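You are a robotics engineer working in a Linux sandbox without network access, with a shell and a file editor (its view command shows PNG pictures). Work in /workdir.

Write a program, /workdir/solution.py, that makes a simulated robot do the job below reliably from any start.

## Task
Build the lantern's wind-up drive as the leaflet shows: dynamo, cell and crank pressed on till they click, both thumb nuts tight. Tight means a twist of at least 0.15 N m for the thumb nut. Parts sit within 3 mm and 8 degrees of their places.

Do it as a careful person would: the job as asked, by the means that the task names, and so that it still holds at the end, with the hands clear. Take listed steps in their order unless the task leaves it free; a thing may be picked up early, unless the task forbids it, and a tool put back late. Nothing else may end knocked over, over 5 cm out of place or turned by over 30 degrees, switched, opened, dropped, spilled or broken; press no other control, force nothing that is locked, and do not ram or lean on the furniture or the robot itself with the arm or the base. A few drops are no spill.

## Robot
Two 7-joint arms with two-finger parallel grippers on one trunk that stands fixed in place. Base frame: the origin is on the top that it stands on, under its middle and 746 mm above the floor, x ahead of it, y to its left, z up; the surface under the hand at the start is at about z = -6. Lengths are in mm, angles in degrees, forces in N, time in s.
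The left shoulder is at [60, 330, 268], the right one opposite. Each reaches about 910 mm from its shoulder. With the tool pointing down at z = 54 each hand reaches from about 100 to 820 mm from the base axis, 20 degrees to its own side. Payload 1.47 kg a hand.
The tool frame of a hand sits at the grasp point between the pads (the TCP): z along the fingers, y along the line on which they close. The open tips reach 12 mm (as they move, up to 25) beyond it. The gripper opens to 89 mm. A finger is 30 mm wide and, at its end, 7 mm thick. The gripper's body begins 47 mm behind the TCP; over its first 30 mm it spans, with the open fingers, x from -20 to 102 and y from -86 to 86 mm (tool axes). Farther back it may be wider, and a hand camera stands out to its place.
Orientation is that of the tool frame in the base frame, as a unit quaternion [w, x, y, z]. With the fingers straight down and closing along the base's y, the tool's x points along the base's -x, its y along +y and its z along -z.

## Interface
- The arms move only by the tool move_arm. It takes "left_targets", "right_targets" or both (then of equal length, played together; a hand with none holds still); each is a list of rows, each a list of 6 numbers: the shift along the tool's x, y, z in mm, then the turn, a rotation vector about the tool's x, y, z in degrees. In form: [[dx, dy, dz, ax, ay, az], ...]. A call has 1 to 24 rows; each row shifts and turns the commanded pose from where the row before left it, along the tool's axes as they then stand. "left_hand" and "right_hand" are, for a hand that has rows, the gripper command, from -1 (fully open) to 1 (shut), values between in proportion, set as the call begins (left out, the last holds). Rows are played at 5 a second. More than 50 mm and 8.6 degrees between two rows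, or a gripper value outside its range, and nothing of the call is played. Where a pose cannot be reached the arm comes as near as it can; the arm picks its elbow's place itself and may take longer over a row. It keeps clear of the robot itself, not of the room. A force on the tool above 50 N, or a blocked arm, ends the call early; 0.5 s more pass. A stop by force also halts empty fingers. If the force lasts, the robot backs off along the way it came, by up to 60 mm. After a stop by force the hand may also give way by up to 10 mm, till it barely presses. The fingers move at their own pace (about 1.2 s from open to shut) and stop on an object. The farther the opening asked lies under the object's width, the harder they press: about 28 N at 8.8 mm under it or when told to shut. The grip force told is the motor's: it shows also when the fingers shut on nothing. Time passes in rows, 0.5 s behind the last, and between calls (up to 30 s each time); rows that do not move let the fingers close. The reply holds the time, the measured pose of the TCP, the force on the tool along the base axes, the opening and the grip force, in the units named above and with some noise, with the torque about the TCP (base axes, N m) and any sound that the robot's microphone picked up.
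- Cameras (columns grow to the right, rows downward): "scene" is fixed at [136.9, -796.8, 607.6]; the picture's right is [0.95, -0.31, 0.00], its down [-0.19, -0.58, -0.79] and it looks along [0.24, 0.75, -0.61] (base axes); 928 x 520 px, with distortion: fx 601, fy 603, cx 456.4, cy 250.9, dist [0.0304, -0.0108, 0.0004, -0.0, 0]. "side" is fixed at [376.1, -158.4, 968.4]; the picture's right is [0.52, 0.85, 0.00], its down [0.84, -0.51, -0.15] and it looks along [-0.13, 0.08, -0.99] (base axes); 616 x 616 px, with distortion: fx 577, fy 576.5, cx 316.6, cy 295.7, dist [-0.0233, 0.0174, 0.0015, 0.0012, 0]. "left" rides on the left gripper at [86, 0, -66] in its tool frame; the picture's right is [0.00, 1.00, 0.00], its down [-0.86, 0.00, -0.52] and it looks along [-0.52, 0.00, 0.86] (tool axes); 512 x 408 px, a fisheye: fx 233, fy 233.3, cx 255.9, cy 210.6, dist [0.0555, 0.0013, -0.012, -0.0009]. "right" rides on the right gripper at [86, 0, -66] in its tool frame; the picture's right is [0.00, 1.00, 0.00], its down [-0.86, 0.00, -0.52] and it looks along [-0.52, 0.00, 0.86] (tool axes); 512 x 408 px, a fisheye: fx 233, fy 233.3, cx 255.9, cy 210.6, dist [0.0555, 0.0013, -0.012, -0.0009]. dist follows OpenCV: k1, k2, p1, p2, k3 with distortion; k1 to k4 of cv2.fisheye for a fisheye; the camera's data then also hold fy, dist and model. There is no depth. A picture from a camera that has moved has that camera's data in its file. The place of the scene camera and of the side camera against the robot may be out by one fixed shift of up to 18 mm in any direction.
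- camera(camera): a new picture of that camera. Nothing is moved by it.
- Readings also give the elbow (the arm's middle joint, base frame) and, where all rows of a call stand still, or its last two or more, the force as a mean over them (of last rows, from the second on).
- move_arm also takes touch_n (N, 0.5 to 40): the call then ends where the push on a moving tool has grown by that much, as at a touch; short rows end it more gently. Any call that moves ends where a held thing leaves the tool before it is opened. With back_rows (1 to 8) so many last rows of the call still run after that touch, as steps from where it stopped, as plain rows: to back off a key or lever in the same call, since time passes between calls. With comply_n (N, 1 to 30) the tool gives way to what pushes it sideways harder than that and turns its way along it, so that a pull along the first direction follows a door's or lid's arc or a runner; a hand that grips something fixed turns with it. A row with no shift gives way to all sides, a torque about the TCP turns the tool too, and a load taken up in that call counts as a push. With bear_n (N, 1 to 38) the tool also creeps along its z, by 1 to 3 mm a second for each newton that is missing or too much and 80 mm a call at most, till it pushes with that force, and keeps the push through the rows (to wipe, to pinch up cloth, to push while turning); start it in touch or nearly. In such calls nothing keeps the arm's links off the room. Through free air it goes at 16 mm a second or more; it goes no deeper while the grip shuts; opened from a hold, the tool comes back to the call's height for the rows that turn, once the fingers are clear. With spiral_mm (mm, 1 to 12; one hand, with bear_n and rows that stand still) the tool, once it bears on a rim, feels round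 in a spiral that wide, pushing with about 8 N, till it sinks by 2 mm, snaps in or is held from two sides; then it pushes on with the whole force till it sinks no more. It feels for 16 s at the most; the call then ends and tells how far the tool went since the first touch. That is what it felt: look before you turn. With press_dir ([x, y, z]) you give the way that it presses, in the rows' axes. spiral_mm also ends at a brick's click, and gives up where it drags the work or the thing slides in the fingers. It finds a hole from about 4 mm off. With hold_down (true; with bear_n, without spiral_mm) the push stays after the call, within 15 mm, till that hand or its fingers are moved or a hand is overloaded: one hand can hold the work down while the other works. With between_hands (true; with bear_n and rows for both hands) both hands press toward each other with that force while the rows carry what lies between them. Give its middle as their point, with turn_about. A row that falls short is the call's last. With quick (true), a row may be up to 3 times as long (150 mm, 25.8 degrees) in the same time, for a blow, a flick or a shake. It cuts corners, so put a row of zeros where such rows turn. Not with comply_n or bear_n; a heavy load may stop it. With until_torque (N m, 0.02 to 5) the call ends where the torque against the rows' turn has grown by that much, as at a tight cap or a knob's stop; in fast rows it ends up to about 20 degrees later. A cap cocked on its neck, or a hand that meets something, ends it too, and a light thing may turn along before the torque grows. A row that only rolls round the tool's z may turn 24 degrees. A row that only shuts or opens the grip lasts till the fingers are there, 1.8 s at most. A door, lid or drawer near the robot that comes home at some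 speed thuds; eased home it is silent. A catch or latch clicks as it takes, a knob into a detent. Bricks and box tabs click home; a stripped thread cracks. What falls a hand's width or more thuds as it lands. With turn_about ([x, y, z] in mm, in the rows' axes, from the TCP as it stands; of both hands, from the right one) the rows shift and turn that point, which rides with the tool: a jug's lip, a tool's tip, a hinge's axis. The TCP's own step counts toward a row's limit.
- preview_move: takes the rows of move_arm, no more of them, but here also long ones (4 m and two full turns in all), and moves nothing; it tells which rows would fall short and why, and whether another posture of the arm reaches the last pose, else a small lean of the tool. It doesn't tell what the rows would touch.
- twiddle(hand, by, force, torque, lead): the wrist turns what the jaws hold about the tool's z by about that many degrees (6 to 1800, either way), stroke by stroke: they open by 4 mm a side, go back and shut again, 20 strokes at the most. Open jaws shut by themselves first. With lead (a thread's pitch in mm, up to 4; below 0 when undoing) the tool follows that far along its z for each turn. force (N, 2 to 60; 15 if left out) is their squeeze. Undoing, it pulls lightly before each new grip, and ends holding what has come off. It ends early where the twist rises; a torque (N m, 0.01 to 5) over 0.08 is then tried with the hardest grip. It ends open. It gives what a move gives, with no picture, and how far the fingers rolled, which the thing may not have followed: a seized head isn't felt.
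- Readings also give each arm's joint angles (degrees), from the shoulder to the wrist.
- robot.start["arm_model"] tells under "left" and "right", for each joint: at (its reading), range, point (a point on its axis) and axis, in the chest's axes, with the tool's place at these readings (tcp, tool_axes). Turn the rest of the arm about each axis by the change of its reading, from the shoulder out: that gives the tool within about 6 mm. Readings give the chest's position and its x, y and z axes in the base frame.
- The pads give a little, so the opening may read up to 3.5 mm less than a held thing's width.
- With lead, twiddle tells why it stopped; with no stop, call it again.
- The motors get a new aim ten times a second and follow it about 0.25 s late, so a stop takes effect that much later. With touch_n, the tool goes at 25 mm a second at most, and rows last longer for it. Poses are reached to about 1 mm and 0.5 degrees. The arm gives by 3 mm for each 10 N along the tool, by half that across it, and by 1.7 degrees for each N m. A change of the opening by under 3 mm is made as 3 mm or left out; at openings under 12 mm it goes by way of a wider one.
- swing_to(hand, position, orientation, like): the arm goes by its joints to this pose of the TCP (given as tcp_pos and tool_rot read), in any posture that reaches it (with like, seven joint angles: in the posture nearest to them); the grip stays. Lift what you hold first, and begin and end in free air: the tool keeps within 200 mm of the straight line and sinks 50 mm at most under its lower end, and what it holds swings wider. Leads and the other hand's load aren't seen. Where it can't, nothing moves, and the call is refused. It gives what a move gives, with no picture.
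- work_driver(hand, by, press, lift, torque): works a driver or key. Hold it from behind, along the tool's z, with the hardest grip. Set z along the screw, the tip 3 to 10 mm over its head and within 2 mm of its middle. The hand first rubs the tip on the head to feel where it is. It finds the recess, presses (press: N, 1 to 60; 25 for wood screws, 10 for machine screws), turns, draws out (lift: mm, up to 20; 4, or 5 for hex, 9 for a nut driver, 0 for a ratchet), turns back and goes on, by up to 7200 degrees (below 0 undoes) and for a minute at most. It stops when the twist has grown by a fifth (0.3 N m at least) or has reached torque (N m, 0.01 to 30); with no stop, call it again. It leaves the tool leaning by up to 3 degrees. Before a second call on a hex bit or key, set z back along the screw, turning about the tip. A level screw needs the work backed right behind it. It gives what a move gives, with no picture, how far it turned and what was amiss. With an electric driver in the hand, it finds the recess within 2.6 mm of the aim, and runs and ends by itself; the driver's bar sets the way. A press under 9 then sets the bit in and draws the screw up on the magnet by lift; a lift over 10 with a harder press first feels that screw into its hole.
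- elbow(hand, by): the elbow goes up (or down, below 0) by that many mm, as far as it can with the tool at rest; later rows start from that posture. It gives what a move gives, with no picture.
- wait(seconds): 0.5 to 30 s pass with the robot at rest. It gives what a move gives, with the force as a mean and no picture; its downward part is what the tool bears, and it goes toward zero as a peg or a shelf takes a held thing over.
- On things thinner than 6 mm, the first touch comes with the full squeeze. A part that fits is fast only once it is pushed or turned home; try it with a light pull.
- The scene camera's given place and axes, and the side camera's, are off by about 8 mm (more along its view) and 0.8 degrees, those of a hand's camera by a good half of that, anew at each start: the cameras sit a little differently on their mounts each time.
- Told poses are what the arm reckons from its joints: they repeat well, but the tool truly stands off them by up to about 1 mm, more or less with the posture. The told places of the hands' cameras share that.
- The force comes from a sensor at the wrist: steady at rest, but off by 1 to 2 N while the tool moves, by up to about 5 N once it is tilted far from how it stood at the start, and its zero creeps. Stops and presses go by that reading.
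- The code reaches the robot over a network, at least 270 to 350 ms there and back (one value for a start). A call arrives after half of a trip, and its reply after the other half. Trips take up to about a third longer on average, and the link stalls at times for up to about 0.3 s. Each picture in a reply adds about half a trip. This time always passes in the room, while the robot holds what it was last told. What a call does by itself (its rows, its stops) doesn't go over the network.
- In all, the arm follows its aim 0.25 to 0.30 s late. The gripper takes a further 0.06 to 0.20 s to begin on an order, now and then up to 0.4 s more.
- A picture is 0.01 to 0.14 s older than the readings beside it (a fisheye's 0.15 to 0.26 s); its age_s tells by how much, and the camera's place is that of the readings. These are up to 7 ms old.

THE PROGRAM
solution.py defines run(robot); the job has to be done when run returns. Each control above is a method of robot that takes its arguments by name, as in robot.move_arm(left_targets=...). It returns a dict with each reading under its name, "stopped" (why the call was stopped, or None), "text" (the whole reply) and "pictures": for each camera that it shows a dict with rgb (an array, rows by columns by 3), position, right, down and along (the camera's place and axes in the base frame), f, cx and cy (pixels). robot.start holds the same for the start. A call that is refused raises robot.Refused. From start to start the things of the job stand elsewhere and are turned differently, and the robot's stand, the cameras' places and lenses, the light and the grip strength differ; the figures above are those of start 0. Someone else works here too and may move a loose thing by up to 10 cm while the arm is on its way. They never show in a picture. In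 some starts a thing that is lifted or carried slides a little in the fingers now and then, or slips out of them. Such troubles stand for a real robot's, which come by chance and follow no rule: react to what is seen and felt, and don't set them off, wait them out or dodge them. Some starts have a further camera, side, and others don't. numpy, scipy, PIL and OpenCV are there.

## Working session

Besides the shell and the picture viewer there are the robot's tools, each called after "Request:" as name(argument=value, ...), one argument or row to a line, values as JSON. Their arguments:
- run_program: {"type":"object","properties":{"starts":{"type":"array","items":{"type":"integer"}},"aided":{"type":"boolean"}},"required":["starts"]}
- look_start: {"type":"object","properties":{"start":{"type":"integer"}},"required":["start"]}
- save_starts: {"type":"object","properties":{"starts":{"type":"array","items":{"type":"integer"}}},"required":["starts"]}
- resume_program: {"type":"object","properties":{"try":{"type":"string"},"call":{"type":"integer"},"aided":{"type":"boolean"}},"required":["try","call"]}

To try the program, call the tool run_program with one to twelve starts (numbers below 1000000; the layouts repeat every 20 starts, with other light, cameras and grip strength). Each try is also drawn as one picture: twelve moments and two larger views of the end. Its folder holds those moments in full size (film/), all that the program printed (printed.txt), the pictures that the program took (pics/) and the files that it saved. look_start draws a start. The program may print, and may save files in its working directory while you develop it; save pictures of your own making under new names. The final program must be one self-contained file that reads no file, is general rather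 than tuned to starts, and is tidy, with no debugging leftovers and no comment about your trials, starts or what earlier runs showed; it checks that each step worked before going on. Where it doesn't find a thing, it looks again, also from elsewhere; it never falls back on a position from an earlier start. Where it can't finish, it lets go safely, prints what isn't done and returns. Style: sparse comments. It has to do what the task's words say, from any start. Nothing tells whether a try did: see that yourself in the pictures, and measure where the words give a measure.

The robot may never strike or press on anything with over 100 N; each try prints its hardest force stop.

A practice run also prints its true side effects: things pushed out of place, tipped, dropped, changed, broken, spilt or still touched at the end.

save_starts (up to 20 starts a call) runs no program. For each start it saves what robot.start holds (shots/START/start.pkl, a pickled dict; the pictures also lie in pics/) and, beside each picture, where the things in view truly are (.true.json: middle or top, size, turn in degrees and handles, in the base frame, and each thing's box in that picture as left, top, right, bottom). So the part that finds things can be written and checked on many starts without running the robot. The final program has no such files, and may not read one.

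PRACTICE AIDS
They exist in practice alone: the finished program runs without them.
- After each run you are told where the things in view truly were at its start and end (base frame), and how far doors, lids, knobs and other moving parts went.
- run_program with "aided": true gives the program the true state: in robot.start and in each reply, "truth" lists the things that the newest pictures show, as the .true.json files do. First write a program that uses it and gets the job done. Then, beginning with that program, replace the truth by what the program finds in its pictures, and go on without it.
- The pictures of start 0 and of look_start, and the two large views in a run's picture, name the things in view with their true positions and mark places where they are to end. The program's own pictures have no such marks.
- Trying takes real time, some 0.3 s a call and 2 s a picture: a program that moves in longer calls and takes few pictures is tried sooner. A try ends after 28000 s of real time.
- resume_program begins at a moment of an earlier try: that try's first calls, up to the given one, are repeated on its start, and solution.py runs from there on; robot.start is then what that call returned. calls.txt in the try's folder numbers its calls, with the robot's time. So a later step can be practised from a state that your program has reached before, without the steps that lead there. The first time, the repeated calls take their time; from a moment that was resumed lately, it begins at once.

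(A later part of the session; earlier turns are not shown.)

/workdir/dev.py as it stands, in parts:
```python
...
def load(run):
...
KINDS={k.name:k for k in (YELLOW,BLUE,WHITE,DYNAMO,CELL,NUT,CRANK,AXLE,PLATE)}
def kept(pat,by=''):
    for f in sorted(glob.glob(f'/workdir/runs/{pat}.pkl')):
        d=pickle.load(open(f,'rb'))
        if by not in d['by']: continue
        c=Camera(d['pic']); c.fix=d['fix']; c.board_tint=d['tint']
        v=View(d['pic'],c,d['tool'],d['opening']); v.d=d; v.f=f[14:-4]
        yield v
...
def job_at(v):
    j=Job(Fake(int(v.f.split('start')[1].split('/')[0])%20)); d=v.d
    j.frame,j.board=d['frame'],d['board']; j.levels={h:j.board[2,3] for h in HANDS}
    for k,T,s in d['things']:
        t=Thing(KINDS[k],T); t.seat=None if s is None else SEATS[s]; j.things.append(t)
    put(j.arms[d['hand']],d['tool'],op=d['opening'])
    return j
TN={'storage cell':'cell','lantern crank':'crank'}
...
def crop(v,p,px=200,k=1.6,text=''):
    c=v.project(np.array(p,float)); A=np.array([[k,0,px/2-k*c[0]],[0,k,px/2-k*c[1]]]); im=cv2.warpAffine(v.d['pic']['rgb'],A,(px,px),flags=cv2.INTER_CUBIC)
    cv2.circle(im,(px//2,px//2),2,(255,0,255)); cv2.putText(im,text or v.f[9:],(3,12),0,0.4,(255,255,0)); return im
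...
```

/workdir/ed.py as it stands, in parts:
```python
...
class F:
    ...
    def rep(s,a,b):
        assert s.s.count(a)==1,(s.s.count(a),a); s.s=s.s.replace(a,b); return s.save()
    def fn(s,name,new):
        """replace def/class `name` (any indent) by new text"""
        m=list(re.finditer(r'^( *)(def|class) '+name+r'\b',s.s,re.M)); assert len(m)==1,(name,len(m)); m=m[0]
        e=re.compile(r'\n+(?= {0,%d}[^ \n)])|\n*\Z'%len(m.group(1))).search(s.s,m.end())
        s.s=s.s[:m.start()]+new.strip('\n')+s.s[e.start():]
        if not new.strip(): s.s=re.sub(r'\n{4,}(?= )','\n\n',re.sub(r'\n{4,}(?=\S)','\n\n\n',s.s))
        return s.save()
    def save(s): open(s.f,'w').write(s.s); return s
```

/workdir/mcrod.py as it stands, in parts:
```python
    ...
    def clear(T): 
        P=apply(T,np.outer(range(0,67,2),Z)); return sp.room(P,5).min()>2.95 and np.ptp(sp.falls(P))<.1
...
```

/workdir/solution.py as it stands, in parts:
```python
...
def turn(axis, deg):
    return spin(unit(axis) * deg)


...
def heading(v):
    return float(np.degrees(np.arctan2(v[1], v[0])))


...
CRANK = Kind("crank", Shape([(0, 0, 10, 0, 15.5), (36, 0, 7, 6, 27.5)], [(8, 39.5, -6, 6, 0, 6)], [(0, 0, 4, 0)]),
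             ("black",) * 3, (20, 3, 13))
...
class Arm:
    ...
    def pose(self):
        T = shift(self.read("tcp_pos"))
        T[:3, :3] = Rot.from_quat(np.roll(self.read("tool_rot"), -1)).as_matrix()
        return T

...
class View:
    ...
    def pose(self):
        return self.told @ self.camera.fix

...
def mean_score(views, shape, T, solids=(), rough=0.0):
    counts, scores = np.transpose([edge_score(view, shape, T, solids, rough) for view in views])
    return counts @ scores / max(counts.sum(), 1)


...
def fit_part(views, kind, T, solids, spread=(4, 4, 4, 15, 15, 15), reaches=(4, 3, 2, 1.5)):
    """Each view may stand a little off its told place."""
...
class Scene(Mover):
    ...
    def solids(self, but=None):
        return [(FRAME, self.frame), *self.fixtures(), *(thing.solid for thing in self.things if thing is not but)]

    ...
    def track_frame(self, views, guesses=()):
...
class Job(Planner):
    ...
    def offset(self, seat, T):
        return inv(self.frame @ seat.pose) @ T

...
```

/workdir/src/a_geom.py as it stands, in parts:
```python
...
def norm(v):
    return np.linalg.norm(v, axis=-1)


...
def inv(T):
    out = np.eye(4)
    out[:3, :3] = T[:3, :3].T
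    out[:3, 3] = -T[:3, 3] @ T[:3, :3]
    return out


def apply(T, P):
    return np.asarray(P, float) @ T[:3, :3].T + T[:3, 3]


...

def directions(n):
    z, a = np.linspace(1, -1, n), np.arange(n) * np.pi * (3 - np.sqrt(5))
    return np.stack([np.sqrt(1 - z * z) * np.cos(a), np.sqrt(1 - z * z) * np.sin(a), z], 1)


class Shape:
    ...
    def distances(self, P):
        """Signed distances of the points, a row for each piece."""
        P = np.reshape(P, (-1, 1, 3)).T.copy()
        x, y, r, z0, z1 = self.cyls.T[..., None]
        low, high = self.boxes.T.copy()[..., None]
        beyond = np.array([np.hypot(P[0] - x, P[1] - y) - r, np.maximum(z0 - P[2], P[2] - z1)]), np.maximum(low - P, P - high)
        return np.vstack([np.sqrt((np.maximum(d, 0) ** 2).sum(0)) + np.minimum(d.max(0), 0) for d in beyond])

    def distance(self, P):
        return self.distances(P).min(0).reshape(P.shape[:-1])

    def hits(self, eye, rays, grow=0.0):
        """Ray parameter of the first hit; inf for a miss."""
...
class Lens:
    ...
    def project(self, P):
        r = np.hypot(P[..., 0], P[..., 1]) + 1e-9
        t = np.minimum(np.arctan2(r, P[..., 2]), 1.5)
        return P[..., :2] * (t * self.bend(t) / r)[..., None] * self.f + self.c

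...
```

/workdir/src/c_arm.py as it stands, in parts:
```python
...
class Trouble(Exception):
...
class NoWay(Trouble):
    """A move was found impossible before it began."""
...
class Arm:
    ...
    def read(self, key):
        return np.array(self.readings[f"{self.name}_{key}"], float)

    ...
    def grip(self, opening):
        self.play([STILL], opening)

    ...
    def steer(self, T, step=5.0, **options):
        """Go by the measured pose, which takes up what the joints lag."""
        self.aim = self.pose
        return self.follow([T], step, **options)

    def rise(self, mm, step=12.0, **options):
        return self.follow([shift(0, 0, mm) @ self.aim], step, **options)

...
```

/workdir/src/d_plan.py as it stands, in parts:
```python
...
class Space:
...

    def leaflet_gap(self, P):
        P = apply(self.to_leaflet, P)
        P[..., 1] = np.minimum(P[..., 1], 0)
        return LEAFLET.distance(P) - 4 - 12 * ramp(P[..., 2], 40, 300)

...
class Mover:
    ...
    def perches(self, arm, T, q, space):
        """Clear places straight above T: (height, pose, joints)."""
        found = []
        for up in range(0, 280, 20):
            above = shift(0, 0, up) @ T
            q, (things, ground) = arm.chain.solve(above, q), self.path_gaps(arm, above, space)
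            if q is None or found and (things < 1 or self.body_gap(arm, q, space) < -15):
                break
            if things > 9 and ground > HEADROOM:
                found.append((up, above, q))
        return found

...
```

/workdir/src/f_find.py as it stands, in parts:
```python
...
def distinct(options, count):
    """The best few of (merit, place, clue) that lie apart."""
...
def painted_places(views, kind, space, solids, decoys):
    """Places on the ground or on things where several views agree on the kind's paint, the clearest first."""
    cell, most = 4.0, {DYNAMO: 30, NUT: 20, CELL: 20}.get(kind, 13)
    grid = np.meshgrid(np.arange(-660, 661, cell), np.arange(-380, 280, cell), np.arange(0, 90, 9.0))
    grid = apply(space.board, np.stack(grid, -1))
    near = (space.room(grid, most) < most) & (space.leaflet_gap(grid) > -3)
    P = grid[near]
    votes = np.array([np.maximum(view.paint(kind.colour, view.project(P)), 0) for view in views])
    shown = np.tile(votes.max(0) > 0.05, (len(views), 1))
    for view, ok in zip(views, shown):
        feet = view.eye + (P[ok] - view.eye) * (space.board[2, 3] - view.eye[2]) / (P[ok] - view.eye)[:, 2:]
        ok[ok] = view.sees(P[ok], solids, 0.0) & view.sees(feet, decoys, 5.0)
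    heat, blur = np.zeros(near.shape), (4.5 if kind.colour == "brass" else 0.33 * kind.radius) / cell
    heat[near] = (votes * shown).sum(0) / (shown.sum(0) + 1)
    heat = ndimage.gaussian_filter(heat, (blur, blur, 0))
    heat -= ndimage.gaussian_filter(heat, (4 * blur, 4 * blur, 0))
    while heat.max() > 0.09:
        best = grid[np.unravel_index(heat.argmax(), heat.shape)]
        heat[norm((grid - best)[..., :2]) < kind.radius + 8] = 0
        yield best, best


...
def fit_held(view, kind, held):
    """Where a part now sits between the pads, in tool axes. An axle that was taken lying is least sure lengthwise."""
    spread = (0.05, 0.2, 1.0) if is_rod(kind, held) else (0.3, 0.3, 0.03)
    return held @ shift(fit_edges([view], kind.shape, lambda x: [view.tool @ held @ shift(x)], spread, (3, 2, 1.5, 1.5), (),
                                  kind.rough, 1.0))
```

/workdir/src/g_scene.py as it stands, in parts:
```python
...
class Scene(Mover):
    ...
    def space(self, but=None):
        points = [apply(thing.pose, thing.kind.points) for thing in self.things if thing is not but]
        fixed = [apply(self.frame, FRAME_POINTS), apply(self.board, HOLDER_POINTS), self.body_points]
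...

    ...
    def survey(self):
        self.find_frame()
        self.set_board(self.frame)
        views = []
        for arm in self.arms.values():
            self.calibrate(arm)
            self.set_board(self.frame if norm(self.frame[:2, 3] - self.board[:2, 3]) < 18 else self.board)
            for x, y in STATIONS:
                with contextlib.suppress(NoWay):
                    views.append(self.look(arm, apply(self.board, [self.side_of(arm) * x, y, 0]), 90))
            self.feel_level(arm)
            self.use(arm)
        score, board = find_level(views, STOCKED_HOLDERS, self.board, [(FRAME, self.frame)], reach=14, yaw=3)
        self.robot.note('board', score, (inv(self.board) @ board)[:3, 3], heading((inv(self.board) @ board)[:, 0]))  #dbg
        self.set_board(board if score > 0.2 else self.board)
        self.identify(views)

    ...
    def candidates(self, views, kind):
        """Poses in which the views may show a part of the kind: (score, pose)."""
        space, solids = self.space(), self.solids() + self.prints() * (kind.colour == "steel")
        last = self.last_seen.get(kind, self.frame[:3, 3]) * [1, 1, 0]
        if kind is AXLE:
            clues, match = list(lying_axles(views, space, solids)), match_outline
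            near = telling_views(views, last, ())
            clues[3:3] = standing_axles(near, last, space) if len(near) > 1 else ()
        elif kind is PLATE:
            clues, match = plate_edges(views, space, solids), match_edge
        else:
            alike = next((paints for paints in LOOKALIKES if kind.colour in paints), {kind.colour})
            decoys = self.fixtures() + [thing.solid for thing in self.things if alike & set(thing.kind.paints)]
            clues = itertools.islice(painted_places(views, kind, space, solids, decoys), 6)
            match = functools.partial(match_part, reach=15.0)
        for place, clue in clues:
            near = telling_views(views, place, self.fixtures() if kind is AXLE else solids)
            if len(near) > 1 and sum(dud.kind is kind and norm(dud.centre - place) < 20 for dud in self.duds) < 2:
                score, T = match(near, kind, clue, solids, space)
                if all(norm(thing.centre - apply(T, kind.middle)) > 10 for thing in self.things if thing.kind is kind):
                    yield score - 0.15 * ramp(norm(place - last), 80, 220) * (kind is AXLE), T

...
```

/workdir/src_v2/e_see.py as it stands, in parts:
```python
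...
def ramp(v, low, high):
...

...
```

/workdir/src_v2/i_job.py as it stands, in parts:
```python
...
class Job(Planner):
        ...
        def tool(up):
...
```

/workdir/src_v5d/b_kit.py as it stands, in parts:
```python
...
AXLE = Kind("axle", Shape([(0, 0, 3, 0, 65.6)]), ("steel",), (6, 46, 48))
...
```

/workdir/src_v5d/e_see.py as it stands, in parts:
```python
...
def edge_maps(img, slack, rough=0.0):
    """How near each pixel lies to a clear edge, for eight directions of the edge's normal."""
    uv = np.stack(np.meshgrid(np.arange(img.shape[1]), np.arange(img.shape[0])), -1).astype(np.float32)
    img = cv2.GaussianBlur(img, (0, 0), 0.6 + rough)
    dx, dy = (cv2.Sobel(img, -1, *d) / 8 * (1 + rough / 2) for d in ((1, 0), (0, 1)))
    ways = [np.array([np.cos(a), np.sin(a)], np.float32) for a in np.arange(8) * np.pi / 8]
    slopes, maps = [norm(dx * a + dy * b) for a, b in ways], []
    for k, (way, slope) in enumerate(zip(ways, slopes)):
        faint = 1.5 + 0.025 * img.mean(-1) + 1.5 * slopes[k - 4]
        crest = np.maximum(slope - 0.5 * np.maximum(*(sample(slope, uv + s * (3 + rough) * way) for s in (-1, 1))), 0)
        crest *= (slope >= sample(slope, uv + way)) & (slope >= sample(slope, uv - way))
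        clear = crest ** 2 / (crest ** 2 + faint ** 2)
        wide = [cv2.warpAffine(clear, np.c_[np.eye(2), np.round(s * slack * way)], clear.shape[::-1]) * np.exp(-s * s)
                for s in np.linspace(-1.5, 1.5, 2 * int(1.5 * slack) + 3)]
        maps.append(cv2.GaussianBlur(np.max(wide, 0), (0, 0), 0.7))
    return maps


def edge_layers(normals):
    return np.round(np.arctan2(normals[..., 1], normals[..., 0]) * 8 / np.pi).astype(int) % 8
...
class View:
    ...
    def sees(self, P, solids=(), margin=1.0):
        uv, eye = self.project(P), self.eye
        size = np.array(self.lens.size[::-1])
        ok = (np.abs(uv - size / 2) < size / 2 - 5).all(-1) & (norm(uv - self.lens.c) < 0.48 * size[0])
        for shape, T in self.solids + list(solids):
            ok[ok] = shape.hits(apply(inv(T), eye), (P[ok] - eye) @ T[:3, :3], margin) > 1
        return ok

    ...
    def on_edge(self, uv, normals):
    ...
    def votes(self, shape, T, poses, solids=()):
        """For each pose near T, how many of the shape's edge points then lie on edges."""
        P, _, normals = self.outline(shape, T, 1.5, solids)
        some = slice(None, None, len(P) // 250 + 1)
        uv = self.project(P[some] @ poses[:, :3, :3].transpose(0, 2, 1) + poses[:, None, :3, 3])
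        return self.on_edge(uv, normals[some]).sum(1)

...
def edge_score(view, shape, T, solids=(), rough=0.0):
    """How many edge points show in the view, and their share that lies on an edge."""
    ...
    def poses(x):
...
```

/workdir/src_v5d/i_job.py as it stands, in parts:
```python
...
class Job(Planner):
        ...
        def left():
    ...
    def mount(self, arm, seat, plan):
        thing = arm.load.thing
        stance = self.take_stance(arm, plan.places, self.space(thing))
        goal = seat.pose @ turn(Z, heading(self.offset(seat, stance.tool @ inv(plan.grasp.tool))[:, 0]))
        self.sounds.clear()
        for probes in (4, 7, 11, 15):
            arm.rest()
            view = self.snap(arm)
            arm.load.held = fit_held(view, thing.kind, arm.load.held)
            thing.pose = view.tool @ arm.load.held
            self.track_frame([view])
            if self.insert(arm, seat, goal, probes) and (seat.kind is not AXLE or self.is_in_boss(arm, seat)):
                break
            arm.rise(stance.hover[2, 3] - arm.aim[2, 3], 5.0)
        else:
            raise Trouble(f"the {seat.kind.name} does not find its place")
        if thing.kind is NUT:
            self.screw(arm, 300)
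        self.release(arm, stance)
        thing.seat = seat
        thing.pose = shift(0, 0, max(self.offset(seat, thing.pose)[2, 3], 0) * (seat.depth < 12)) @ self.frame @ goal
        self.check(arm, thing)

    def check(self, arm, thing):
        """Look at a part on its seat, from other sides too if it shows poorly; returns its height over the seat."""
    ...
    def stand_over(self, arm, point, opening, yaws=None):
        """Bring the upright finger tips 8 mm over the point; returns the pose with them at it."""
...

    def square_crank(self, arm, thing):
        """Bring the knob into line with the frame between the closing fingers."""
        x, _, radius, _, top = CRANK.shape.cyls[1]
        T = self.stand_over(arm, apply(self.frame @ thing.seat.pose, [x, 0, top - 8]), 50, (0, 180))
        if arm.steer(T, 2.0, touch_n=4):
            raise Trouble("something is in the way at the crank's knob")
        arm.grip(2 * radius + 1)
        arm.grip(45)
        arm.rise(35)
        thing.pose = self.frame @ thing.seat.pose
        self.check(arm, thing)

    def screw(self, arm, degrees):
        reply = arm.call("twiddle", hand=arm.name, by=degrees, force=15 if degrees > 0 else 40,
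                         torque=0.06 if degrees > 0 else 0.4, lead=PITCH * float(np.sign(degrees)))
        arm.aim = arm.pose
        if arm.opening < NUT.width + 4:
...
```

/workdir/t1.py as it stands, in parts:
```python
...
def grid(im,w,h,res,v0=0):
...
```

```bash
cd /workdir && ls runs/021_start413/pics/*.png | xargs -n1 basename | tr '\n' ' '; grep camera runs/021_start413/calls.txt | awk '{printf "%s@%s ", $1, $2}'; cat dbg.py
```

```text
000_left.png 000_right.png 000_scene.png 000_side.png 010_left.png 013_left.png 017_left.png 021_left.png 024_left.png 028_left.png 031_left.png 035_left.png 039_left.png 059_right.png 063_right.png 067_right.png 071_right.png 074_right.png 078_right.png 081_right.png 086_right.png 090_right.png 1017_right.png 1026_right.png 1029_right.png 1036_right.png 1043_right.png 1051_right.png 1067_right.png 1081_right.png 1084_right.png 1087_right.png 1090_right.png 1094_right.png 109_left.png 1107_right.png 1110_right.png 1113_right.png 1117_right.png 1125_right.png 1140_right.png 114_left.png 1151_right.png 1160_right.png 117_left.png 123_left.png 131_left.png 142_left.png 155_left.png 159_left.png 162_left.png 165_left.png 170_left.png 190_right.png 194_right.png 197_right.png 202_right.png 217_right.png 220_right.png 223_right.png 227_right.png 234_right.png 243_right.png 252_right.png 261_left.png 264_left.png 271_left.png 276_left.png 283_left.png 291_left.png 294_left.png 298_left.png 301_left.png 308_left.png 314_left.png 322_left.png 339_left.png 342_left.png 347_left.png 351_left.png 356_left.png 360_left.png 368_left.png 375_left.png 378_left.png 383_left.png 386_left.png 390_left.png 395_left.png 402_left.png 410_left.png 414_left.png 418_left.png 421_left.png 426_left.png 434_left.png 494_left.png 537_left.png 598_left.png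 696_left.png 699_left.png 703_left.png 706_left.png 711_left.png 718_left.png 726_left.png 731_right.png 734_right.png 737_right.png 742_right.png 750_right.png 758_right.png 765_left.png 768_left.png 771_left.png 775_left.png 782_left.png 791_left.png 794_left.png 797_left.png 801_left.png 806_left.png 814_left.png 823_left.png 830_left.png 838_left.png 855_left.png 866_left.png 873_right.png 876_right.png 879_right.png 883_right.png 890_right.png 916_right.png 956_right.png 7@19.4 10@22.3 13@25.5 16@30.9 19@35.1 22@38.6 25@41.8 28@45.9 31@50.9 46@88.4 49@91.1 52@94.7 55@100.2 58@104.4 61@108.3 64@111.3 68@117.1 71@120.4 86@188.6 90@195.0 93@198.1 98@214.1 105@225.6 115@239.6 126@256.3 129@281.9 132@285.2 135@290.7 139@319.9 157@373.4 160@376.2 163@381.7 167@412.2 181@441.5 184@445.1 187@450.4 190@459.2 197@470.6 205@481.8 214@495.3 222@514.5 225@518.8 231@533.3 236@544.6 243@554.5 250@564.4 253@568.3 257@576.5 260@580.4 266@595.0 272@610.2 280@621.6 296@644.7 299@648.9 303@659.6 307@670.8 312@677.3 316@690.3 323@701.4 330@712.2 333@716.8 338@725.0 341@728.5 344@733.9 349@747.0 356@757.9 364@771.2 367@776.4 371@788.2 374@790.6 379@806.7 386@817.9 445@903.9 486@965.4 546@1055.7 641@1199.8 644@1213.2 648@1224.2 651@1227.1 655@1240.3 662@1253.0 670@1265.6 675@1278.3 678@1281.3 681@1286.0 686@1300.1 693@1312.0 701@1323.6 708@1339.0 711@1341.8 714@1349.3 718@1359.2 725@1368.8 733@1381.5 736@1386.0 739@1390.9 743@1403.3 748@1416.4 756@1430.7 764@1460.6 770@1536.1 778@1608.3 794@1635.1 805@1652.5 812@1669.8 815@1673.7 818@1677.3 822@1685.6 829@1698.2 854@1733.4 894@1790.7 954@1880.1 962@1916.8 965@1920.2 971@1993.0 978@2063.8 985@2097.5 1001@2123.8 1015@2146.4 1018@2156.8 1021@2159.7 1024@2165.6 1028@2189.2 1040@2218.3 1043@2221.8 1046@2226.6 1050@2242.3 1058@2257.3 1073@2278.7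 1084@2295.3 1093@2312.2 

import pickle, sys, time
CAP = 2200
class Spy:
    def __init__(s, robot, quiet=False):
        s.r = robot; s.start = robot.start; s.Refused = robot.Refused; s.n = 0; s.log = open('log.txt', 'w'); s.last = dict(robot.start)
    def __getattr__(s, name):
        def f(**a):
            s.n += 1
            if s.n == CAP: raise RuntimeError('call cap')
            try:
                r = getattr(s.r, name)(**a)
            except s.r.Refused as e:
                print(s.n, name, 'REFUSED', e, {k: np.round(v, 1).tolist() for k, v in a.items() if k in ('position', 'like')}, file=s.log, flush=True); raise
            s.last.update(r)
            h = a.get('hand') or ('left' if 'left_targets' in a else 'right' if 'right_targets' in a else getattr(s, 'h', 'right') if 'h' in s.__dict__ else 'right')
            s.h = h
            opts = {k: (np.round(np.sum(v, 0), 1).tolist() if 'targets' in k else round(v, 2) if isinstance(v, float) else v) for k, v in a.items() if k not in ('position', 'like', 'orientation', 'hand', 'press_dir')}
            extra = [l for l in r['text'].split('\n') if not l.startswith(('left_', 'right_', 'chest', 'clock', 'left joints', 'right joints'))]
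            st = f"t{r['clock']} p{r[h + '_tcp_pos']} F{r[h + '_ft_force']} M{r[h + '_wrist_torque']} o{r[h + '_opening']} g{r[h + '_finger_force']}" if h + '_tcp_pos' in r else ''
            if name == 'elbow' or name == 'move_arm' and ('reach' in r['text'] or len(a[h + '_targets']) > 8): st += f" q{np.round(r[h + '_joint angles']).astype(int).tolist()}"
            print(s.n, h[0], name, str(opts).replace("'", '').replace(' ', ''), st.replace(', ', ','), ' | '.join(extra).replace('the force on the tool changed by as much as was asked', 'TOUCH').split('; the commanded pose now lies')[0] + (' HEARD ' + str(r['heard']) if r.get('heard') else ''), file=s.log, flush=True)
            return r
        return f
    def note(s, *a):
        def fmt(x):
            if isinstance(x, (float, np.floating)): return f'{x:.2f}'
            if isinstance(x, (list, tuple, np.ndarray)): return '[' + ','.join(map(fmt, x)) + ']'
            return str(x)
        print('##', f'@{s.n}', *map(fmt, a), file=s.log, flush=True)
    def keep(s, job, arm, pic):
        st = dict(n=s.n, hand=arm.name, pic=pic, tool=arm.pose, opening=arm.opening, fix=job.cameras[arm.name].fix, tint=job.cameras[arm.name].board_tint,
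                  frame=job.frame, board=job.board, things=[(t.kind.name, t.pose, SEATS.index(t.seat) if t.seat else None) for t in job.things],
                  load=arm.load and (arm.load.thing.kind.name, arm.load.held), truth=s.last.get('truth'), by=sys._getframe(2).f_code.co_name + '_' + sys._getframe(3).f_code.co_name)
        pickle.dump(st, open(f'k{s.n:04d}.pkl', 'wb'))
    def close(s):
        print('calls', s.n, 'cpu', round(time.process_time()), 'clock', s.last['clock'])

_run = run
def run(robot):
    import traceback
    try: _run(robot)
    except Exception as e:
        open('log.txt', 'a').write('## CRASH ' + traceback.format_exc()); print('CRASH', repr(e))
```

```bash
cd /workdir && cat > /tmp/s.py <<'EOF'
from PIL import Image, ImageDraw
import glob
def im(run,n,box=(96,40,416,360),px=320):
    f=glob.glob(f'runs/{run}/pics/{n:03d}_*.png')[0]; i=Image.open(f).convert('RGB').crop(box).resize((px,px),Image.BICUBIC); ImageDraw.Draw(i).text((3,3),str(n),fill=(255,255,0)); return i
ns=[414,418,421,426,434,494,537,598,718,726,750,758]
S=Image.new('RGB',(1280,960))
for k,n in enumerate(ns): S.paste(im('021_start413',n),(k%4*320,k//4*320))
S.save('/tmp/a.png')
EOF
python3 /tmp/s.py; sed -n '386,412p' runs/021_start413/calls.txt | tr '\n' ';'; echo; grep -c "crank does not sit" runs/01[478]_*/printed.txt | grep -v ':0'; cat runs/01[78]_*/printed.txt runs/021_*/printed.txt | grep Trying | sort | uniq -c | sort -rn
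```

```text
386 817.9 s camera;387 819.6 s move_arm;388 820.9 s move_arm;389 822.1 s move_arm;390 824.2 s move_arm;391 825.5 s move_arm;392 827.5 s move_arm;393 828.6 s move_arm;394 829.9 s move_arm;395 832.0 s move_arm;396 833.0 s move_arm;397 834.3 s move_arm;398 836.4 s move_arm;399 837.5 s move_arm;400 838.8 s move_arm;401 840.7 s move_arm;402 841.7 s move_arm;403 842.8 s move_arm;404 844.8 s move_arm;405 846.1 s move_arm;406 848.1 s move_arm;407 849.2 s move_arm;408 850.5 s move_arm;409 852.6 s move_arm;410 853.6 s move_arm;411 854.9 s move_arm;412 857.0 s move_arm;
      6 Trying again: the crank is not where it was
      3 Trying again: the axle slipped out
      2 Trying again: the thumb nut slipped out
      2 Trying again: the thumb nut is not where it was
      2 Trying again: the thumb nut has moved
      2 Trying again: the dynamo slipped out
      2 Trying again: the crank slipped out
      2 Trying again: the crank does not sit in its place
      2 Trying again: the cell slipped out
      2 Trying again: the cell does not come upright
      2 Trying again: a thumb nut is not tight
      1 Trying again: the yellow gear slipped out
      1 Trying again: the yellow gear is not where it was
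      1 Trying again: the yellow gear has moved
      1 Trying again: the white gear is not where it was
      1 Trying again: the left arm fell short
      1 Trying again: the frame is not where it was
      1 Trying again: the fingers missed the blue gear
      1 Trying again: the dynamo is not where it was
      1 Trying again: the dynamo has not clicked home
      1 Trying again: the cell is not where it was
      1 Trying again: the blue gear does not find its place
      1 Trying again: something is in the way at the thumb nut
      1 Trying again: something is in the way at the crank
```

View /tmp/a.png

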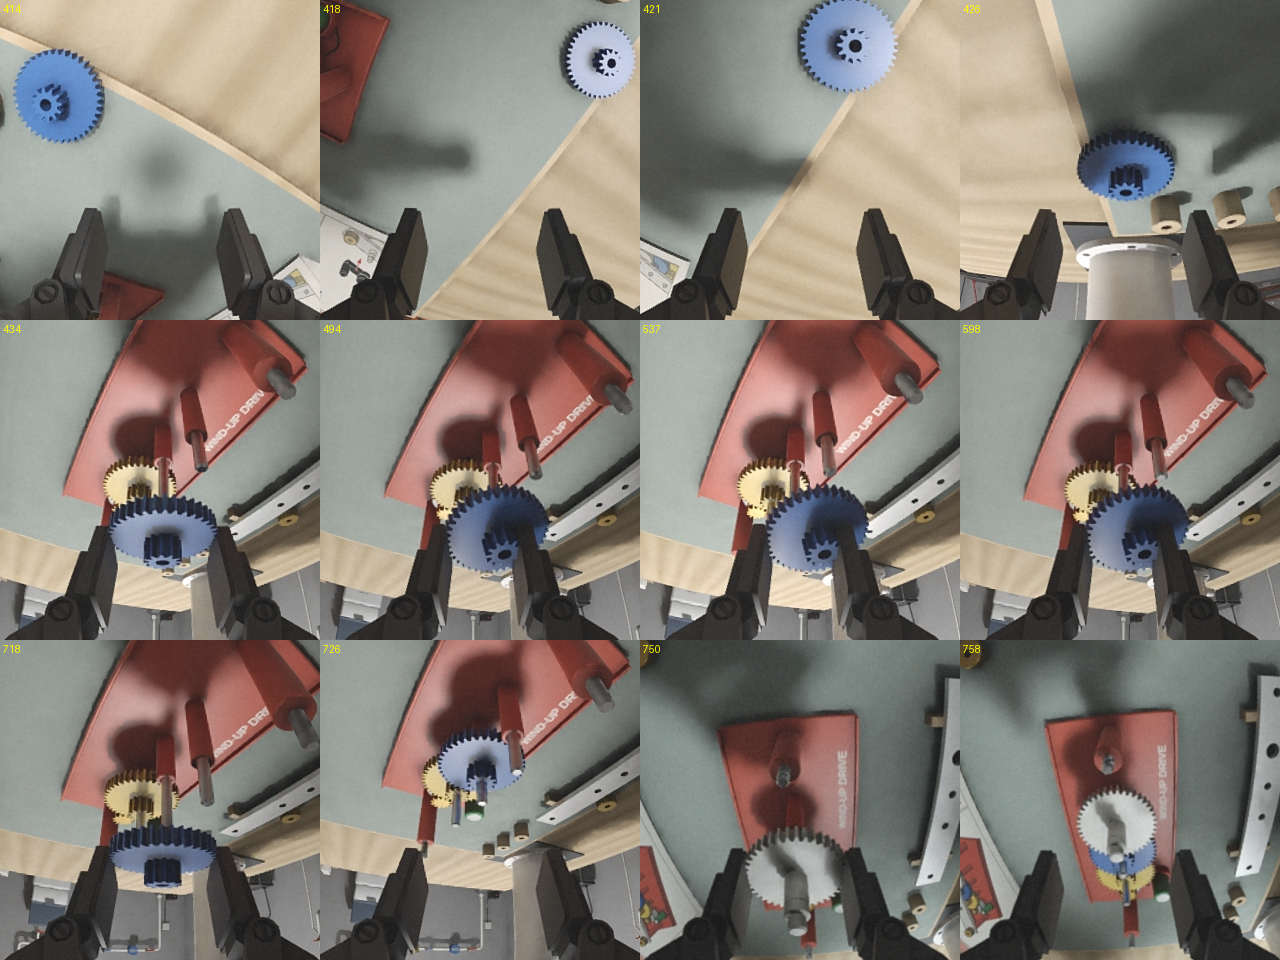

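```bash
cd /workdir && cat > /tmp/s.py <<'EOF'
exec(open('dev.py').read()); exec(open('replay.py').read())
import collections
S=collections.defaultdict(list); last=None
for v in kept('01[789]_*/k*','mount_'):
    d=v.d
    if not d['by'].startswith('mount') or not d['load']: continue
    k=KINDS[d['load'][0]]; held=fit_held(v,k,d['load'][1]); n,s=edge_score(v,k.shape,v.tool@held,(),k.rough)
    S[k.name].append(s)
    if last and last[0]==v.f[:12] and last[1]==k.name and norm(last[2]-v.tool[:3,3])<8: print(v.f,k.name,'%.2f -> %.2f'%(last[3],s),'open',last[4],d['opening'])
    last=(v.f[:12],k.name,v.tool[:3,3],s,d['opening'])
for k,s in S.items(): print(k,len(s),np.percentile(s,[0,5,25,50,100]))
EOF
timeout 550 python3 - < /tmp/s.py
cat > /tmp/s2.py <<'EOF'
from PIL import Image, ImageDraw
import glob,os
S=Image.new('RGB',(1280,1020))
for r,run in enumerate(['021_start404','021_start409']):
    fs=sorted(glob.glob(f'runs/{run}/pics/*.png'),key=lambda f:int(os.path.basename(f).split('_')[0]))[-12:]
    for k,f in enumerate(fs):
        i=Image.open(f).convert('RGB').resize((256,204),Image.BICUBIC); ImageDraw.Draw(i).text((3,3),run[-3:]+' '+os.path.basename(f),fill=(255,255,0)); q=k+r*13; S.paste(i,(q%5*256,q//5*204))
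S.save('/tmp/a.png')
EOF
python3 /tmp/s2.py
```

```text
017_start200/k0582 thumb nut 0.30 -> 0.39 open 23.2 23.2
018_start220/k0551 thumb nut 0.12 -> 0.11 open 23.5 23.2
dynamo 32 [0.13 0.16 0.21 0.24 0.5 ]
cell 30 [0.31 0.32 0.37 0.43 0.51]
axle 90 [0.19 0.25 0.41 0.55 0.79]
yellow gear 30 [0.36 0.37 0.42 0.47 0.54]
blue gear 30 [0.35 0.45 0.49 0.52 0.67]
white gear 30 [0.41 0.47 0.54 0.55 0.65]
top plate 30 [0.5  0.54 0.64 0.68 0.79]
thumb nut 62 [0.11 0.3  0.47 0.54 0.74]
crank 30 [0.21 0.27 0.42 0.45 0.61]
```

View /tmp/a.png

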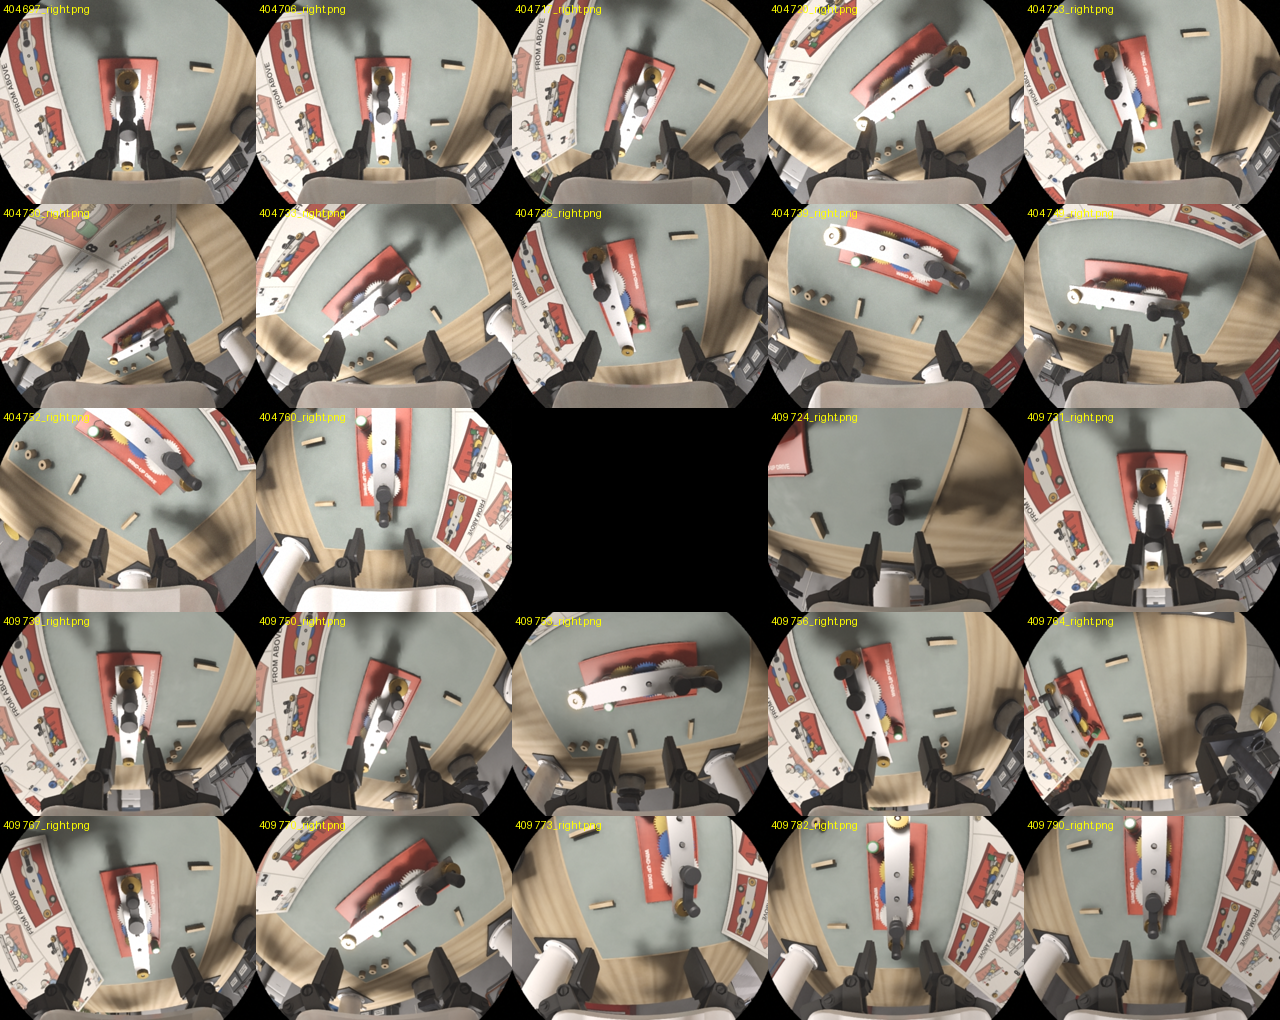

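```bash
cd /workdir && cp -r src src_v6 && grep -h "seated crank" runs/01[789]_*/log.txt | awk '{printf "%s/%s ", $6, $8; if (NR%3==0) printf "| "}'; echo; grep -n "grid = np.meshgrid(np.arange" runs/018_start212/solution.py; cat ed.py; cat > /tmp/s.py <<'EOF'
exec(open('dev.py').read())
o=[]
for f in sorted(glob.glob('runs/01[789]_*')):
    fs=sorted(glob.glob(f+'/k*.pkl'))[-4:]
    for g in fs:
        v=next(kept(g[5:-4])); 
        if not v.d['by'].startswith('check'): continue
        j=job_at(v); t=[t for t in j.things if t.kind is CRANK and t.seat]
        if not t: continue
        t=t[0]; j.robot.note=lambda *a:None; j.track_frame([v]); solids=j.solids(t)
        fits=[fit_part([v],CRANK,t.pose@turn(Z,y),solids,(0.1,0.1,2,0.1,0.1,3)) for y in (0,-12,12,-24,24,-36,36)]
        sc=[mean_score([v],CRANK.shape,T,solids) for T in fits]; b=int(np.argmax(sc)); hs=[heading(j.offset(t.seat,T)[:,0]) for T in fits]
        wrong=max([s for s,h in zip(sc,hs) if abs(h-hs[b])>6]+[0])
        o.append('%s%s %.2f@%.0f>%.2f@%.0f w%.2f'%(f[-3:],v.d['by'][6],sc[0],hs[0],sc[b],hs[b],wrong))
print(' | '.join(o).replace('0.','.'))
EOF
timeout 550 python3 - < /tmp/s.py
```

```text
0.34/2.62 0.53/1.72 0.42/1.96 | 0.34/-1.48 0.29/1.03 0.45/1.71 | 0.34/-0.92 0.31/0.03 0.41/-2.54 | 0.51/-1.32 0.33/2.44 0.43/-1.18 | 0.61/-0.22 0.56/0.04 0.56/-0.47 | 0.43/0.35 0.32/0.62 0.55/0.79 | 0.53/-0.01 0.45/-1.24 0.45/1.36 | 0.53/0.06 0.18/-0.17 0.28/-1.43 | 0.48/-0.04 0.58/-0.17 0.28/3.22 | 0.44/0.19 0.28/-0.84 0.34/-0.29 | 0.38/-0.16 0.58/-0.59 0.37/-1.05 | 0.46/-0.14 0.62/0.85 0.57/1.09 | 0.53/1.33 0.34/-1.49 0.23/3.86 | 0.26/-1.14 0.46/-1.93 0.57/-0.30 | 0.41/0.38 0.50/0.20 0.57/2.35 | 0.54/3.40 0.48/2.96 0.39/3.64 | 0.14/5.04 0.23/4.92 0.22/3.99 | 0.39/1.10 0.58/0.36 0.49/0.79 | 0.50/1.07 0.35/2.75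 0.57/1.19 | 0.42/1.92 0.45/0.68 0.42/0.70 | 0.47/0.68 0.45/0.04 0.47/-2.57 | 0.48/-2.16 0.34/2.51 0.15/3.11 | 0.29/1.33 0.45/1.47 0.42/2.67 | 0.31/2.92 0.34/0.98 0.29/-4.49 | 0.33/-1.10 0.39/0.04 0.42/-0.16 | 0.44/2.35 0.58/2.25 0.47/2.53 | 0.34/0.90 0.41/3.21 0.55/0.68 | 0.33/3.34 0.13/6.83 0.16/3.81 | 0.19/4.32 0.28/-1.37 0.34/-0.66 | 0.42/2.11 0.23/6.61 0.27/2.41 | 0.37/-0.52 0.44/-1.48 0.33/2.43 | 0.39/2.27 0.59/-0.01 0.27/3.64 | 0.27/1.88 0.48/0.03 0.46/0.42 | 0.44/0.39 0.51/1.09 
1222:    grid = np.meshgrid(np.arange(-480, 481, cell), np.arange(-360, 250, cell), np.arange(0, 90, 9.0))
import re
class F:
    def __init__(s,f): s.f='/workdir/src/'+f; s.s=open(s.f).read()
    def rep(s,a,b):
        assert s.s.count(a)==1,(s.s.count(a),a); s.s=s.s.replace(a,b); return s.save()
    def fn(s,name,new):
        """replace def/class `name` (any indent) by new text"""
        m=list(re.finditer(r'^( *)(def|class) '+name+r'\b',s.s,re.M)); assert len(m)==1,(name,len(m)); m=m[0]
        e=re.compile(r'\n+(?= {0,%d}[^ \n)])|\n*\Z'%len(m.group(1))).search(s.s,m.end())
        s.s=s.s[:m.start()]+new.strip('\n')+s.s[e.start():]
        if not new.strip(): s.s=re.sub(r'\n{4,}(?= )','\n\n',re.sub(r'\n{4,}(?=\S)','\n\n\n',s.s))
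        return s.save()
    def save(s): open(s.f,'w').write(s.s); return s
200m .34@3>.34@3 w.34 | 200p .53@2>.53@2 w.30 | 200s .42@2>.42@2 w.33 | 201m .34@-1>.38@40 w.36 | 201p .29@1>.30@9 w.29 | 201s .45@2>.45@2 w.31 | 202m .34@-1>.44@35 w.42 | 202p .31@0>.31@0 w.31 | 202s .41@-3>.41@-3 w.24 | 203m .51@-1>.51@-1 w.32 | 203p .33@2>.33@2 w.31 | 203s .43@-1>.43@-1 w.28 | 204m .61@-0>.61@-0 w.37 | 204p .56@0>.56@0 w.33 | 204s .56@-0>.56@-0 w.34 | 205m .43@0>.43@0 w.34 | 205p .32@1>.35@26 w.32 | 205s .55@1>.55@1 w.34 | 206m .53@-0>.53@-0 w.35 | 206p .45@-1>.45@-1 w.35 | 206s .45@1>.45@1 w.32 | 207m .53@0>.53@0 w.36 | 207p .18@-0>.37@-4 w.36 | 207s .48@-0>.48@-0 w.25 | 208m .58@-0>.58@-0 w.32 | 208p .28@3>.38@16 w.36 | 208s .44@0>.44@0 w.31 | 209m .28@-1>.37@38 w.32 | 209p .34@-0>.34@-0 w.25 | 209s .38@-0>.38@-0 w.24 | 210m .58@-1>.58@-1 w.34 | 210p .37@-1>.37@-1 w.32 | 210s .46@-0>.46@-0 w.29 | 211m .62@1>.62@1 w.38 | 211p .57@1>.57@1 w.34 | 211s .53@1>.53@1 w.34 | 212m .34@-1>.35@37 w.34 | 212p .23@4>.44@-5 w.34 | 212s .46@-2>.46@-2 w.26 | 213m .57@-0>.57@-0 w.31 | 213p .41@0>.41@0 w.30 | 213s .50@0>.50@0 w.32 | 214m .57@2>.57@2 w.35 | 214p .54@3>.54@3 w.34 | 214s .48@3>.48@3 w.35 | 215p .14@5>.35@22 w.34 | 215s .39@1>.39@1 w.24 | 217m .58@0>.58@0 w.35 | 217p .49@1>.49@1 w.32 | 217s .50@1>.50@1 w.33 | 218m .35@3>.35@3 w.31 | 218p .57@1>.57@1 w.37 | 218s .42@2>.42@2 w.34 | 219m .45@1>.45@1 w.37 | 219p .42@1>.42@1 w.29 | 219s .47@1>.47@1 w.35 | 220m .45@0>.45@0 w.37 | 220p .47@-3>.47@-3 w.33 | 220s .48@-2>.48@-2 w.35 | 221m .34@3>.34@33 w.34 | 221p .15@3>.45@-3 w.33 | 221s .45@1>.45@1 w.29 | 222m .42@3>.42@3 w.41 | 222p .31@3>.36@-8 w.34 | 222s .34@1>.36@26 w.34 | 223m .29@-4>.35@40 w.29 | 223p .39@0>.39@0 w.35 | 223s .42@-0>.42@-0 w.28 | 304m .44@2>.44@2 w.35 | 304p .58@2>.58@2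 w.32 | 304s .47@3>.47@3 w.30 | 305m .34@1>.34@1 w.30 | 305p .41@3>.41@3 w.28 | 305s .55@1>.55@1 w.31 | 306p .28@-1>.28@-1 w.22 | 306s .34@-1>.34@-1 w.20 | 307m .42@2>.42@2 w.32 | 307p .23@7>.39@-3 w.27 | 307s .37@-1>.37@-1 w.28 | 309m .44@-1>.44@-1 w.36 | 309p .33@2>.38@15 w.33 | 309s .39@2>.39@2 w.32 | 310m .59@-0>.59@-0 w.35 | 310p .27@4>.35@-6 w.34 | 310s .48@0>.48@0 w.33 | 316m .46@0>.46@0 w.44 | 316p .44@0>.44@0 w.30 | 316s .51@1>.51@1 w.33
```

```bash
cd /workdir && python3 - <<'EOF'
from ed import F
j=F('i_job.py')
j.fn('square_crank','''
    def square_crank(self, arm, thing):
        """Bring the knob into line with the frame between the closing fingers."""
        (x, _, radius, _, top), seat = CRANK.shape.cyls[1], thing.seat
        swung = heading(self.offset(seat, thing.pose)[:, 0])
        for yaw in np.linspace(swung, 0, int(abs(swung) / 20) + 2)[1:]:
            goal = self.frame @ seat.pose @ turn(Z, yaw)
            if arm.steer(self.stand_over(arm, apply(goal, [x, 0, top - 8]), 50, (yaw, yaw + 180)), 2.0, touch_n=4):
                thing.seat = None
                raise Trouble("something is in the way at the crank's knob")
            arm.grip(2 * radius + 1)
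            arm.grip(45)
            arm.rise(35)
            thing.pose = goal
        self.check(arm, thing)
''')
j.rep('''        self.sounds.clear()
        for probes in (4, 7, 11, 15):''','''        self.sounds.clear()
        scores = []
        for probes in (4, 7, 11, 15):''')
j.rep('''            thing.pose = view.tool @ arm.load.held
''','''            thing.pose = view.tool @ arm.load.held
            scores.append(mean_score([view], *thing.solid, rough=thing.kind.rough))
            if scores[-1] < 0.5 * scores[0]:
                raise Trouble(f"the {seat.kind.name} has shifted in the fingers")
''')
g=F('a_geom.py')
g.rep('''def directions(n):''','''def batched(measure, items, size):
    """Measure the items a batch at a time, which spares memory."""
    return np.concatenate([measure(items[i:i + size]) for i in range(0, len(items) or 1, size)])


def directions(n):''')
g.rep('''        return self.distances(P).min(0).reshape(P.shape[:-1])''',
'''        return batched(lambda some: self.distances(some).min(0), P.reshape(-1, 3), 8000).reshape(P.shape[:-1])''')
e=F('e_see.py')
e.rep('''        some = slice(None, None, len(P) // 250 + 1)
        uv = self.project(P[some] @ poses[:, :3, :3].transpose(0, 2, 1) + poses[:, None, :3, 3])
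        return self.on_edge(uv, normals[some]).sum(1)''','''        P, normals = P[::len(P) // 250 + 1], normals[::len(P) // 250 + 1]

        def count(some):
            return self.on_edge(self.project(P @ some[:, :3, :3].transpose(0, 2, 1) + some[:, None, :3, 3]), normals).sum(1)

        return batched(count, poses, 200)''')
e.rep('''    return maps


def edge_layers''','''    return [layer.astype(np.float32) for layer in maps]


def edge_layers''')
EOF
cat > /tmp/s.py <<'EOF'
exec(open('dev.py').read()); exec(open('replay.py').read())
print('import',rss(), np.__version__)
j=replay_job('021_start408')
def wrapm(name,o=None):
    f=getattr(o,name) if o else globals()[name]
    def g(*a,**k):
        r0=rss(); o=f(*a,**k)
        if hasattr(o,'__next__'): o=iter(list(itertools.islice(o,20)))
        if rss()>r0+5: print(name,r0,'->',rss())
        return o
    setattr(o,name,g) if o else globals().update({name:g})
for n in 'spot_frame calibrate find_level painted_places match_part balance edge_maps'.split(): wrapm(n)
for n in 'paint sees project'.split(): wrapm(n,View)
for n in 'room leaflet_gap'.split(): wrapm(n,Space)
j.robot.note=lambda *a:None
t=time.process_time(); j.survey(); print(rss(),time.process_time()-t)
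for t in j.things: print(t.kind.name,t.centre,end=';')
EOF
timeout 550 python3 - < /tmp/s.py
```

```text
import 100 2.3.5
sees 126 -> 164
spot_frame 124 -> 164
sees 164 -> 186
spot_frame 164 -> 186
sees 186 -> 192
spot_frame 186 -> 192
edge_maps 196 -> 202
edge_maps 202 -> 208
edge_maps 208 -> 215
edge_maps 215 -> 225
edge_maps 225 -> 232
edge_maps 232 -> 238
edge_maps 238 -> 245
find_level 192 -> 245
painted_places 245 -> 260
sees 260 -> 283
painted_places 260 -> 286
286 42.585600479
axle [267.69 150.48  39.79];axle [270.73 195.37  39.79];axle [273.77 240.27  39.79];top plate [257.56   0.82  21.29];yellow gear [474.97 277.05  16.37];blue gear [486.55 -16.48  16.59];white gear [ 469.05 -207.9    25.84];cell [317.59  98.5   15.88];thumb nut [301.36 -35.62  12.02];thumb nut [219.6   50.63  12.3 ];dynamo [415.11 291.22  17.42];crank [601.37 672.34  23.24];
```

```bash
cd /workdir && python3 - <<'EOF'
from ed import F
e=F('e_see.py')
e.rep('''            ok[ok] = shape.hits(apply(inv(T), eye), (P[ok] - eye) @ T[:3, :3], margin) > 1
''','''            hits = functools.partial(shape.hits, apply(inv(T), eye), grow=margin)
            ok[ok] = batched(hits, (P[ok] - eye) @ T[:3, :3], 4000) > 1
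''')
f=F('f_find.py')
f.rep('''    while heat.max() > 0.09:
        best = grid[np.unravel_index(heat.argmax(), heat.shape)]
        heat[norm((grid - best)[..., :2]) < kind.radius + 8] = 0
        yield best, best
''','''    found = []
    while heat.max() > 0.09:
        best = grid[np.unravel_index(heat.argmax(), heat.shape)].copy()
        found.append((heat.max() - space.remoteness(best), best, best))
        heat[norm(grid[:, :, 0, :2] - best[:2]) < kind.radius + 8] = 0
    return distinct(found, 6)
''')
f.rep("agree on the kind's paint, the clearest first.","agree on the kind's paint, the likeliest first.")
F('d_plan.py').rep('''    def leaflet_gap(self, P):''','''    def remoteness(self, point):
        return ramp(norm(point - self.board[:3, 3]), 420, 650)

    def leaflet_gap(self, P):''')
g=F('g_scene.py')
g.rep('''            clues = itertools.islice(painted_places(views, kind, space, solids, decoys), 6)
            match = functools.partial(match_part, reach=15.0)
''','''            clues, match = painted_places(views, kind, space, solids, decoys), functools.partial(match_part, reach=15.0)
''')
g.rep('''                    yield score - 0.15 * ramp(norm(place - last), 80, 220) * (kind is AXLE), T''',
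'''                    yield score - 0.15 * (ramp(norm(place - last), 80, 220) if kind is AXLE else space.remoteness(place)), T''')
EOF
cat > rp.py <<'EOF'
exec(open('dev.py').read()); exec(open('replay.py').read())
for n in map(int,sys.argv[2:]):
    j=replay_job(f'{sys.argv[1]}_start{n}'); N=[]
    j.robot.note=lambda *a:N.append(a) if a[0]=='identify' else None
    def look(arm,*a,**k):
        if j.left[0][1]!=arm.name or j.left[0][0]>j.lastn+9: raise NoWay()
        return j.snap(arm)
    sn=j.snap
    def snap(arm): j.lastn=j.left[0][0]; return sn(arm)
    j.snap,j.look=snap,look
    t=time.process_time()
    try: j.survey()
    except AssertionError as e: print(n,'skip',e); continue
    tr=[t for f in glob.glob(f'shots/{n%20}/pics/*.true.json') for t in json.load(open(f))]
    o=[]
    for _,k,s,c in N:
        ps=[np.array(x['centre'],float) for x in tr if TN.get(x['name'],x['name'])==k and 'centre' in x]
        o.append('%s %.2f/%s'%(k[:3],s,'%.0f'%min([norm(p-c[0]) for p in ps]+[999]) if c else '-'))
    print(n,rss(),'%.0fs'%(time.process_time()-t),*o,flush=True)
EOF
head -c 400 shots/4/pics/000_scene.true.json; echo; (timeout 560 python3 rp.py 021 404 405 406 407 408 409 > /tmp/o1 2>&1 & timeout 560 python3 rp.py 021 410 411 412 413 414 415 > /tmp/o2 2>&1; wait); tail -n 8 /tmp/o1 /tmp/o2
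```

```text
{"time_s": 0.0, "things": [{"name": "axle", "centre": [221.0, 181.0, 41.0], "size": [6.0, 6.0, 66.0], "yaw": -86.0, "tilt": 0, "foot_top_z": [8.0, 74.0], "box": [563, 199, 570, 223]}, {"name": "axle", "centre": [224.0, 136.0, 41.0], "size": [6.0, 6.0, 66.0], "yaw": -86.0, "tilt": 0, "foot_top_z": [8.0, 74.0], "box": [541, 207, 548, 231]}, {"name": "axle", "centre": [227.0, 91.0, 41.0], "size": [6.
==> /tmp/o1 <==
Traceback (most recent call last):
  File "/workdir/rp.py", line 17, in <module>
    ps=[np.array(x['centre'],float) for x in tr if TN.get(x['name'],x['name'])==k and 'centre' in x]
                                                          ~^^^^^^^^
TypeError: string indices must be integers, not 'str'

==> /tmp/o2 <==
Traceback (most recent call last):
  File "/workdir/rp.py", line 17, in <module>
    ps=[np.array(x['centre'],float) for x in tr if TN.get(x['name'],x['name'])==k and 'centre' in x]
                                                          ~^^^^^^^^
TypeError: string indices must be integers, not 'str'
```

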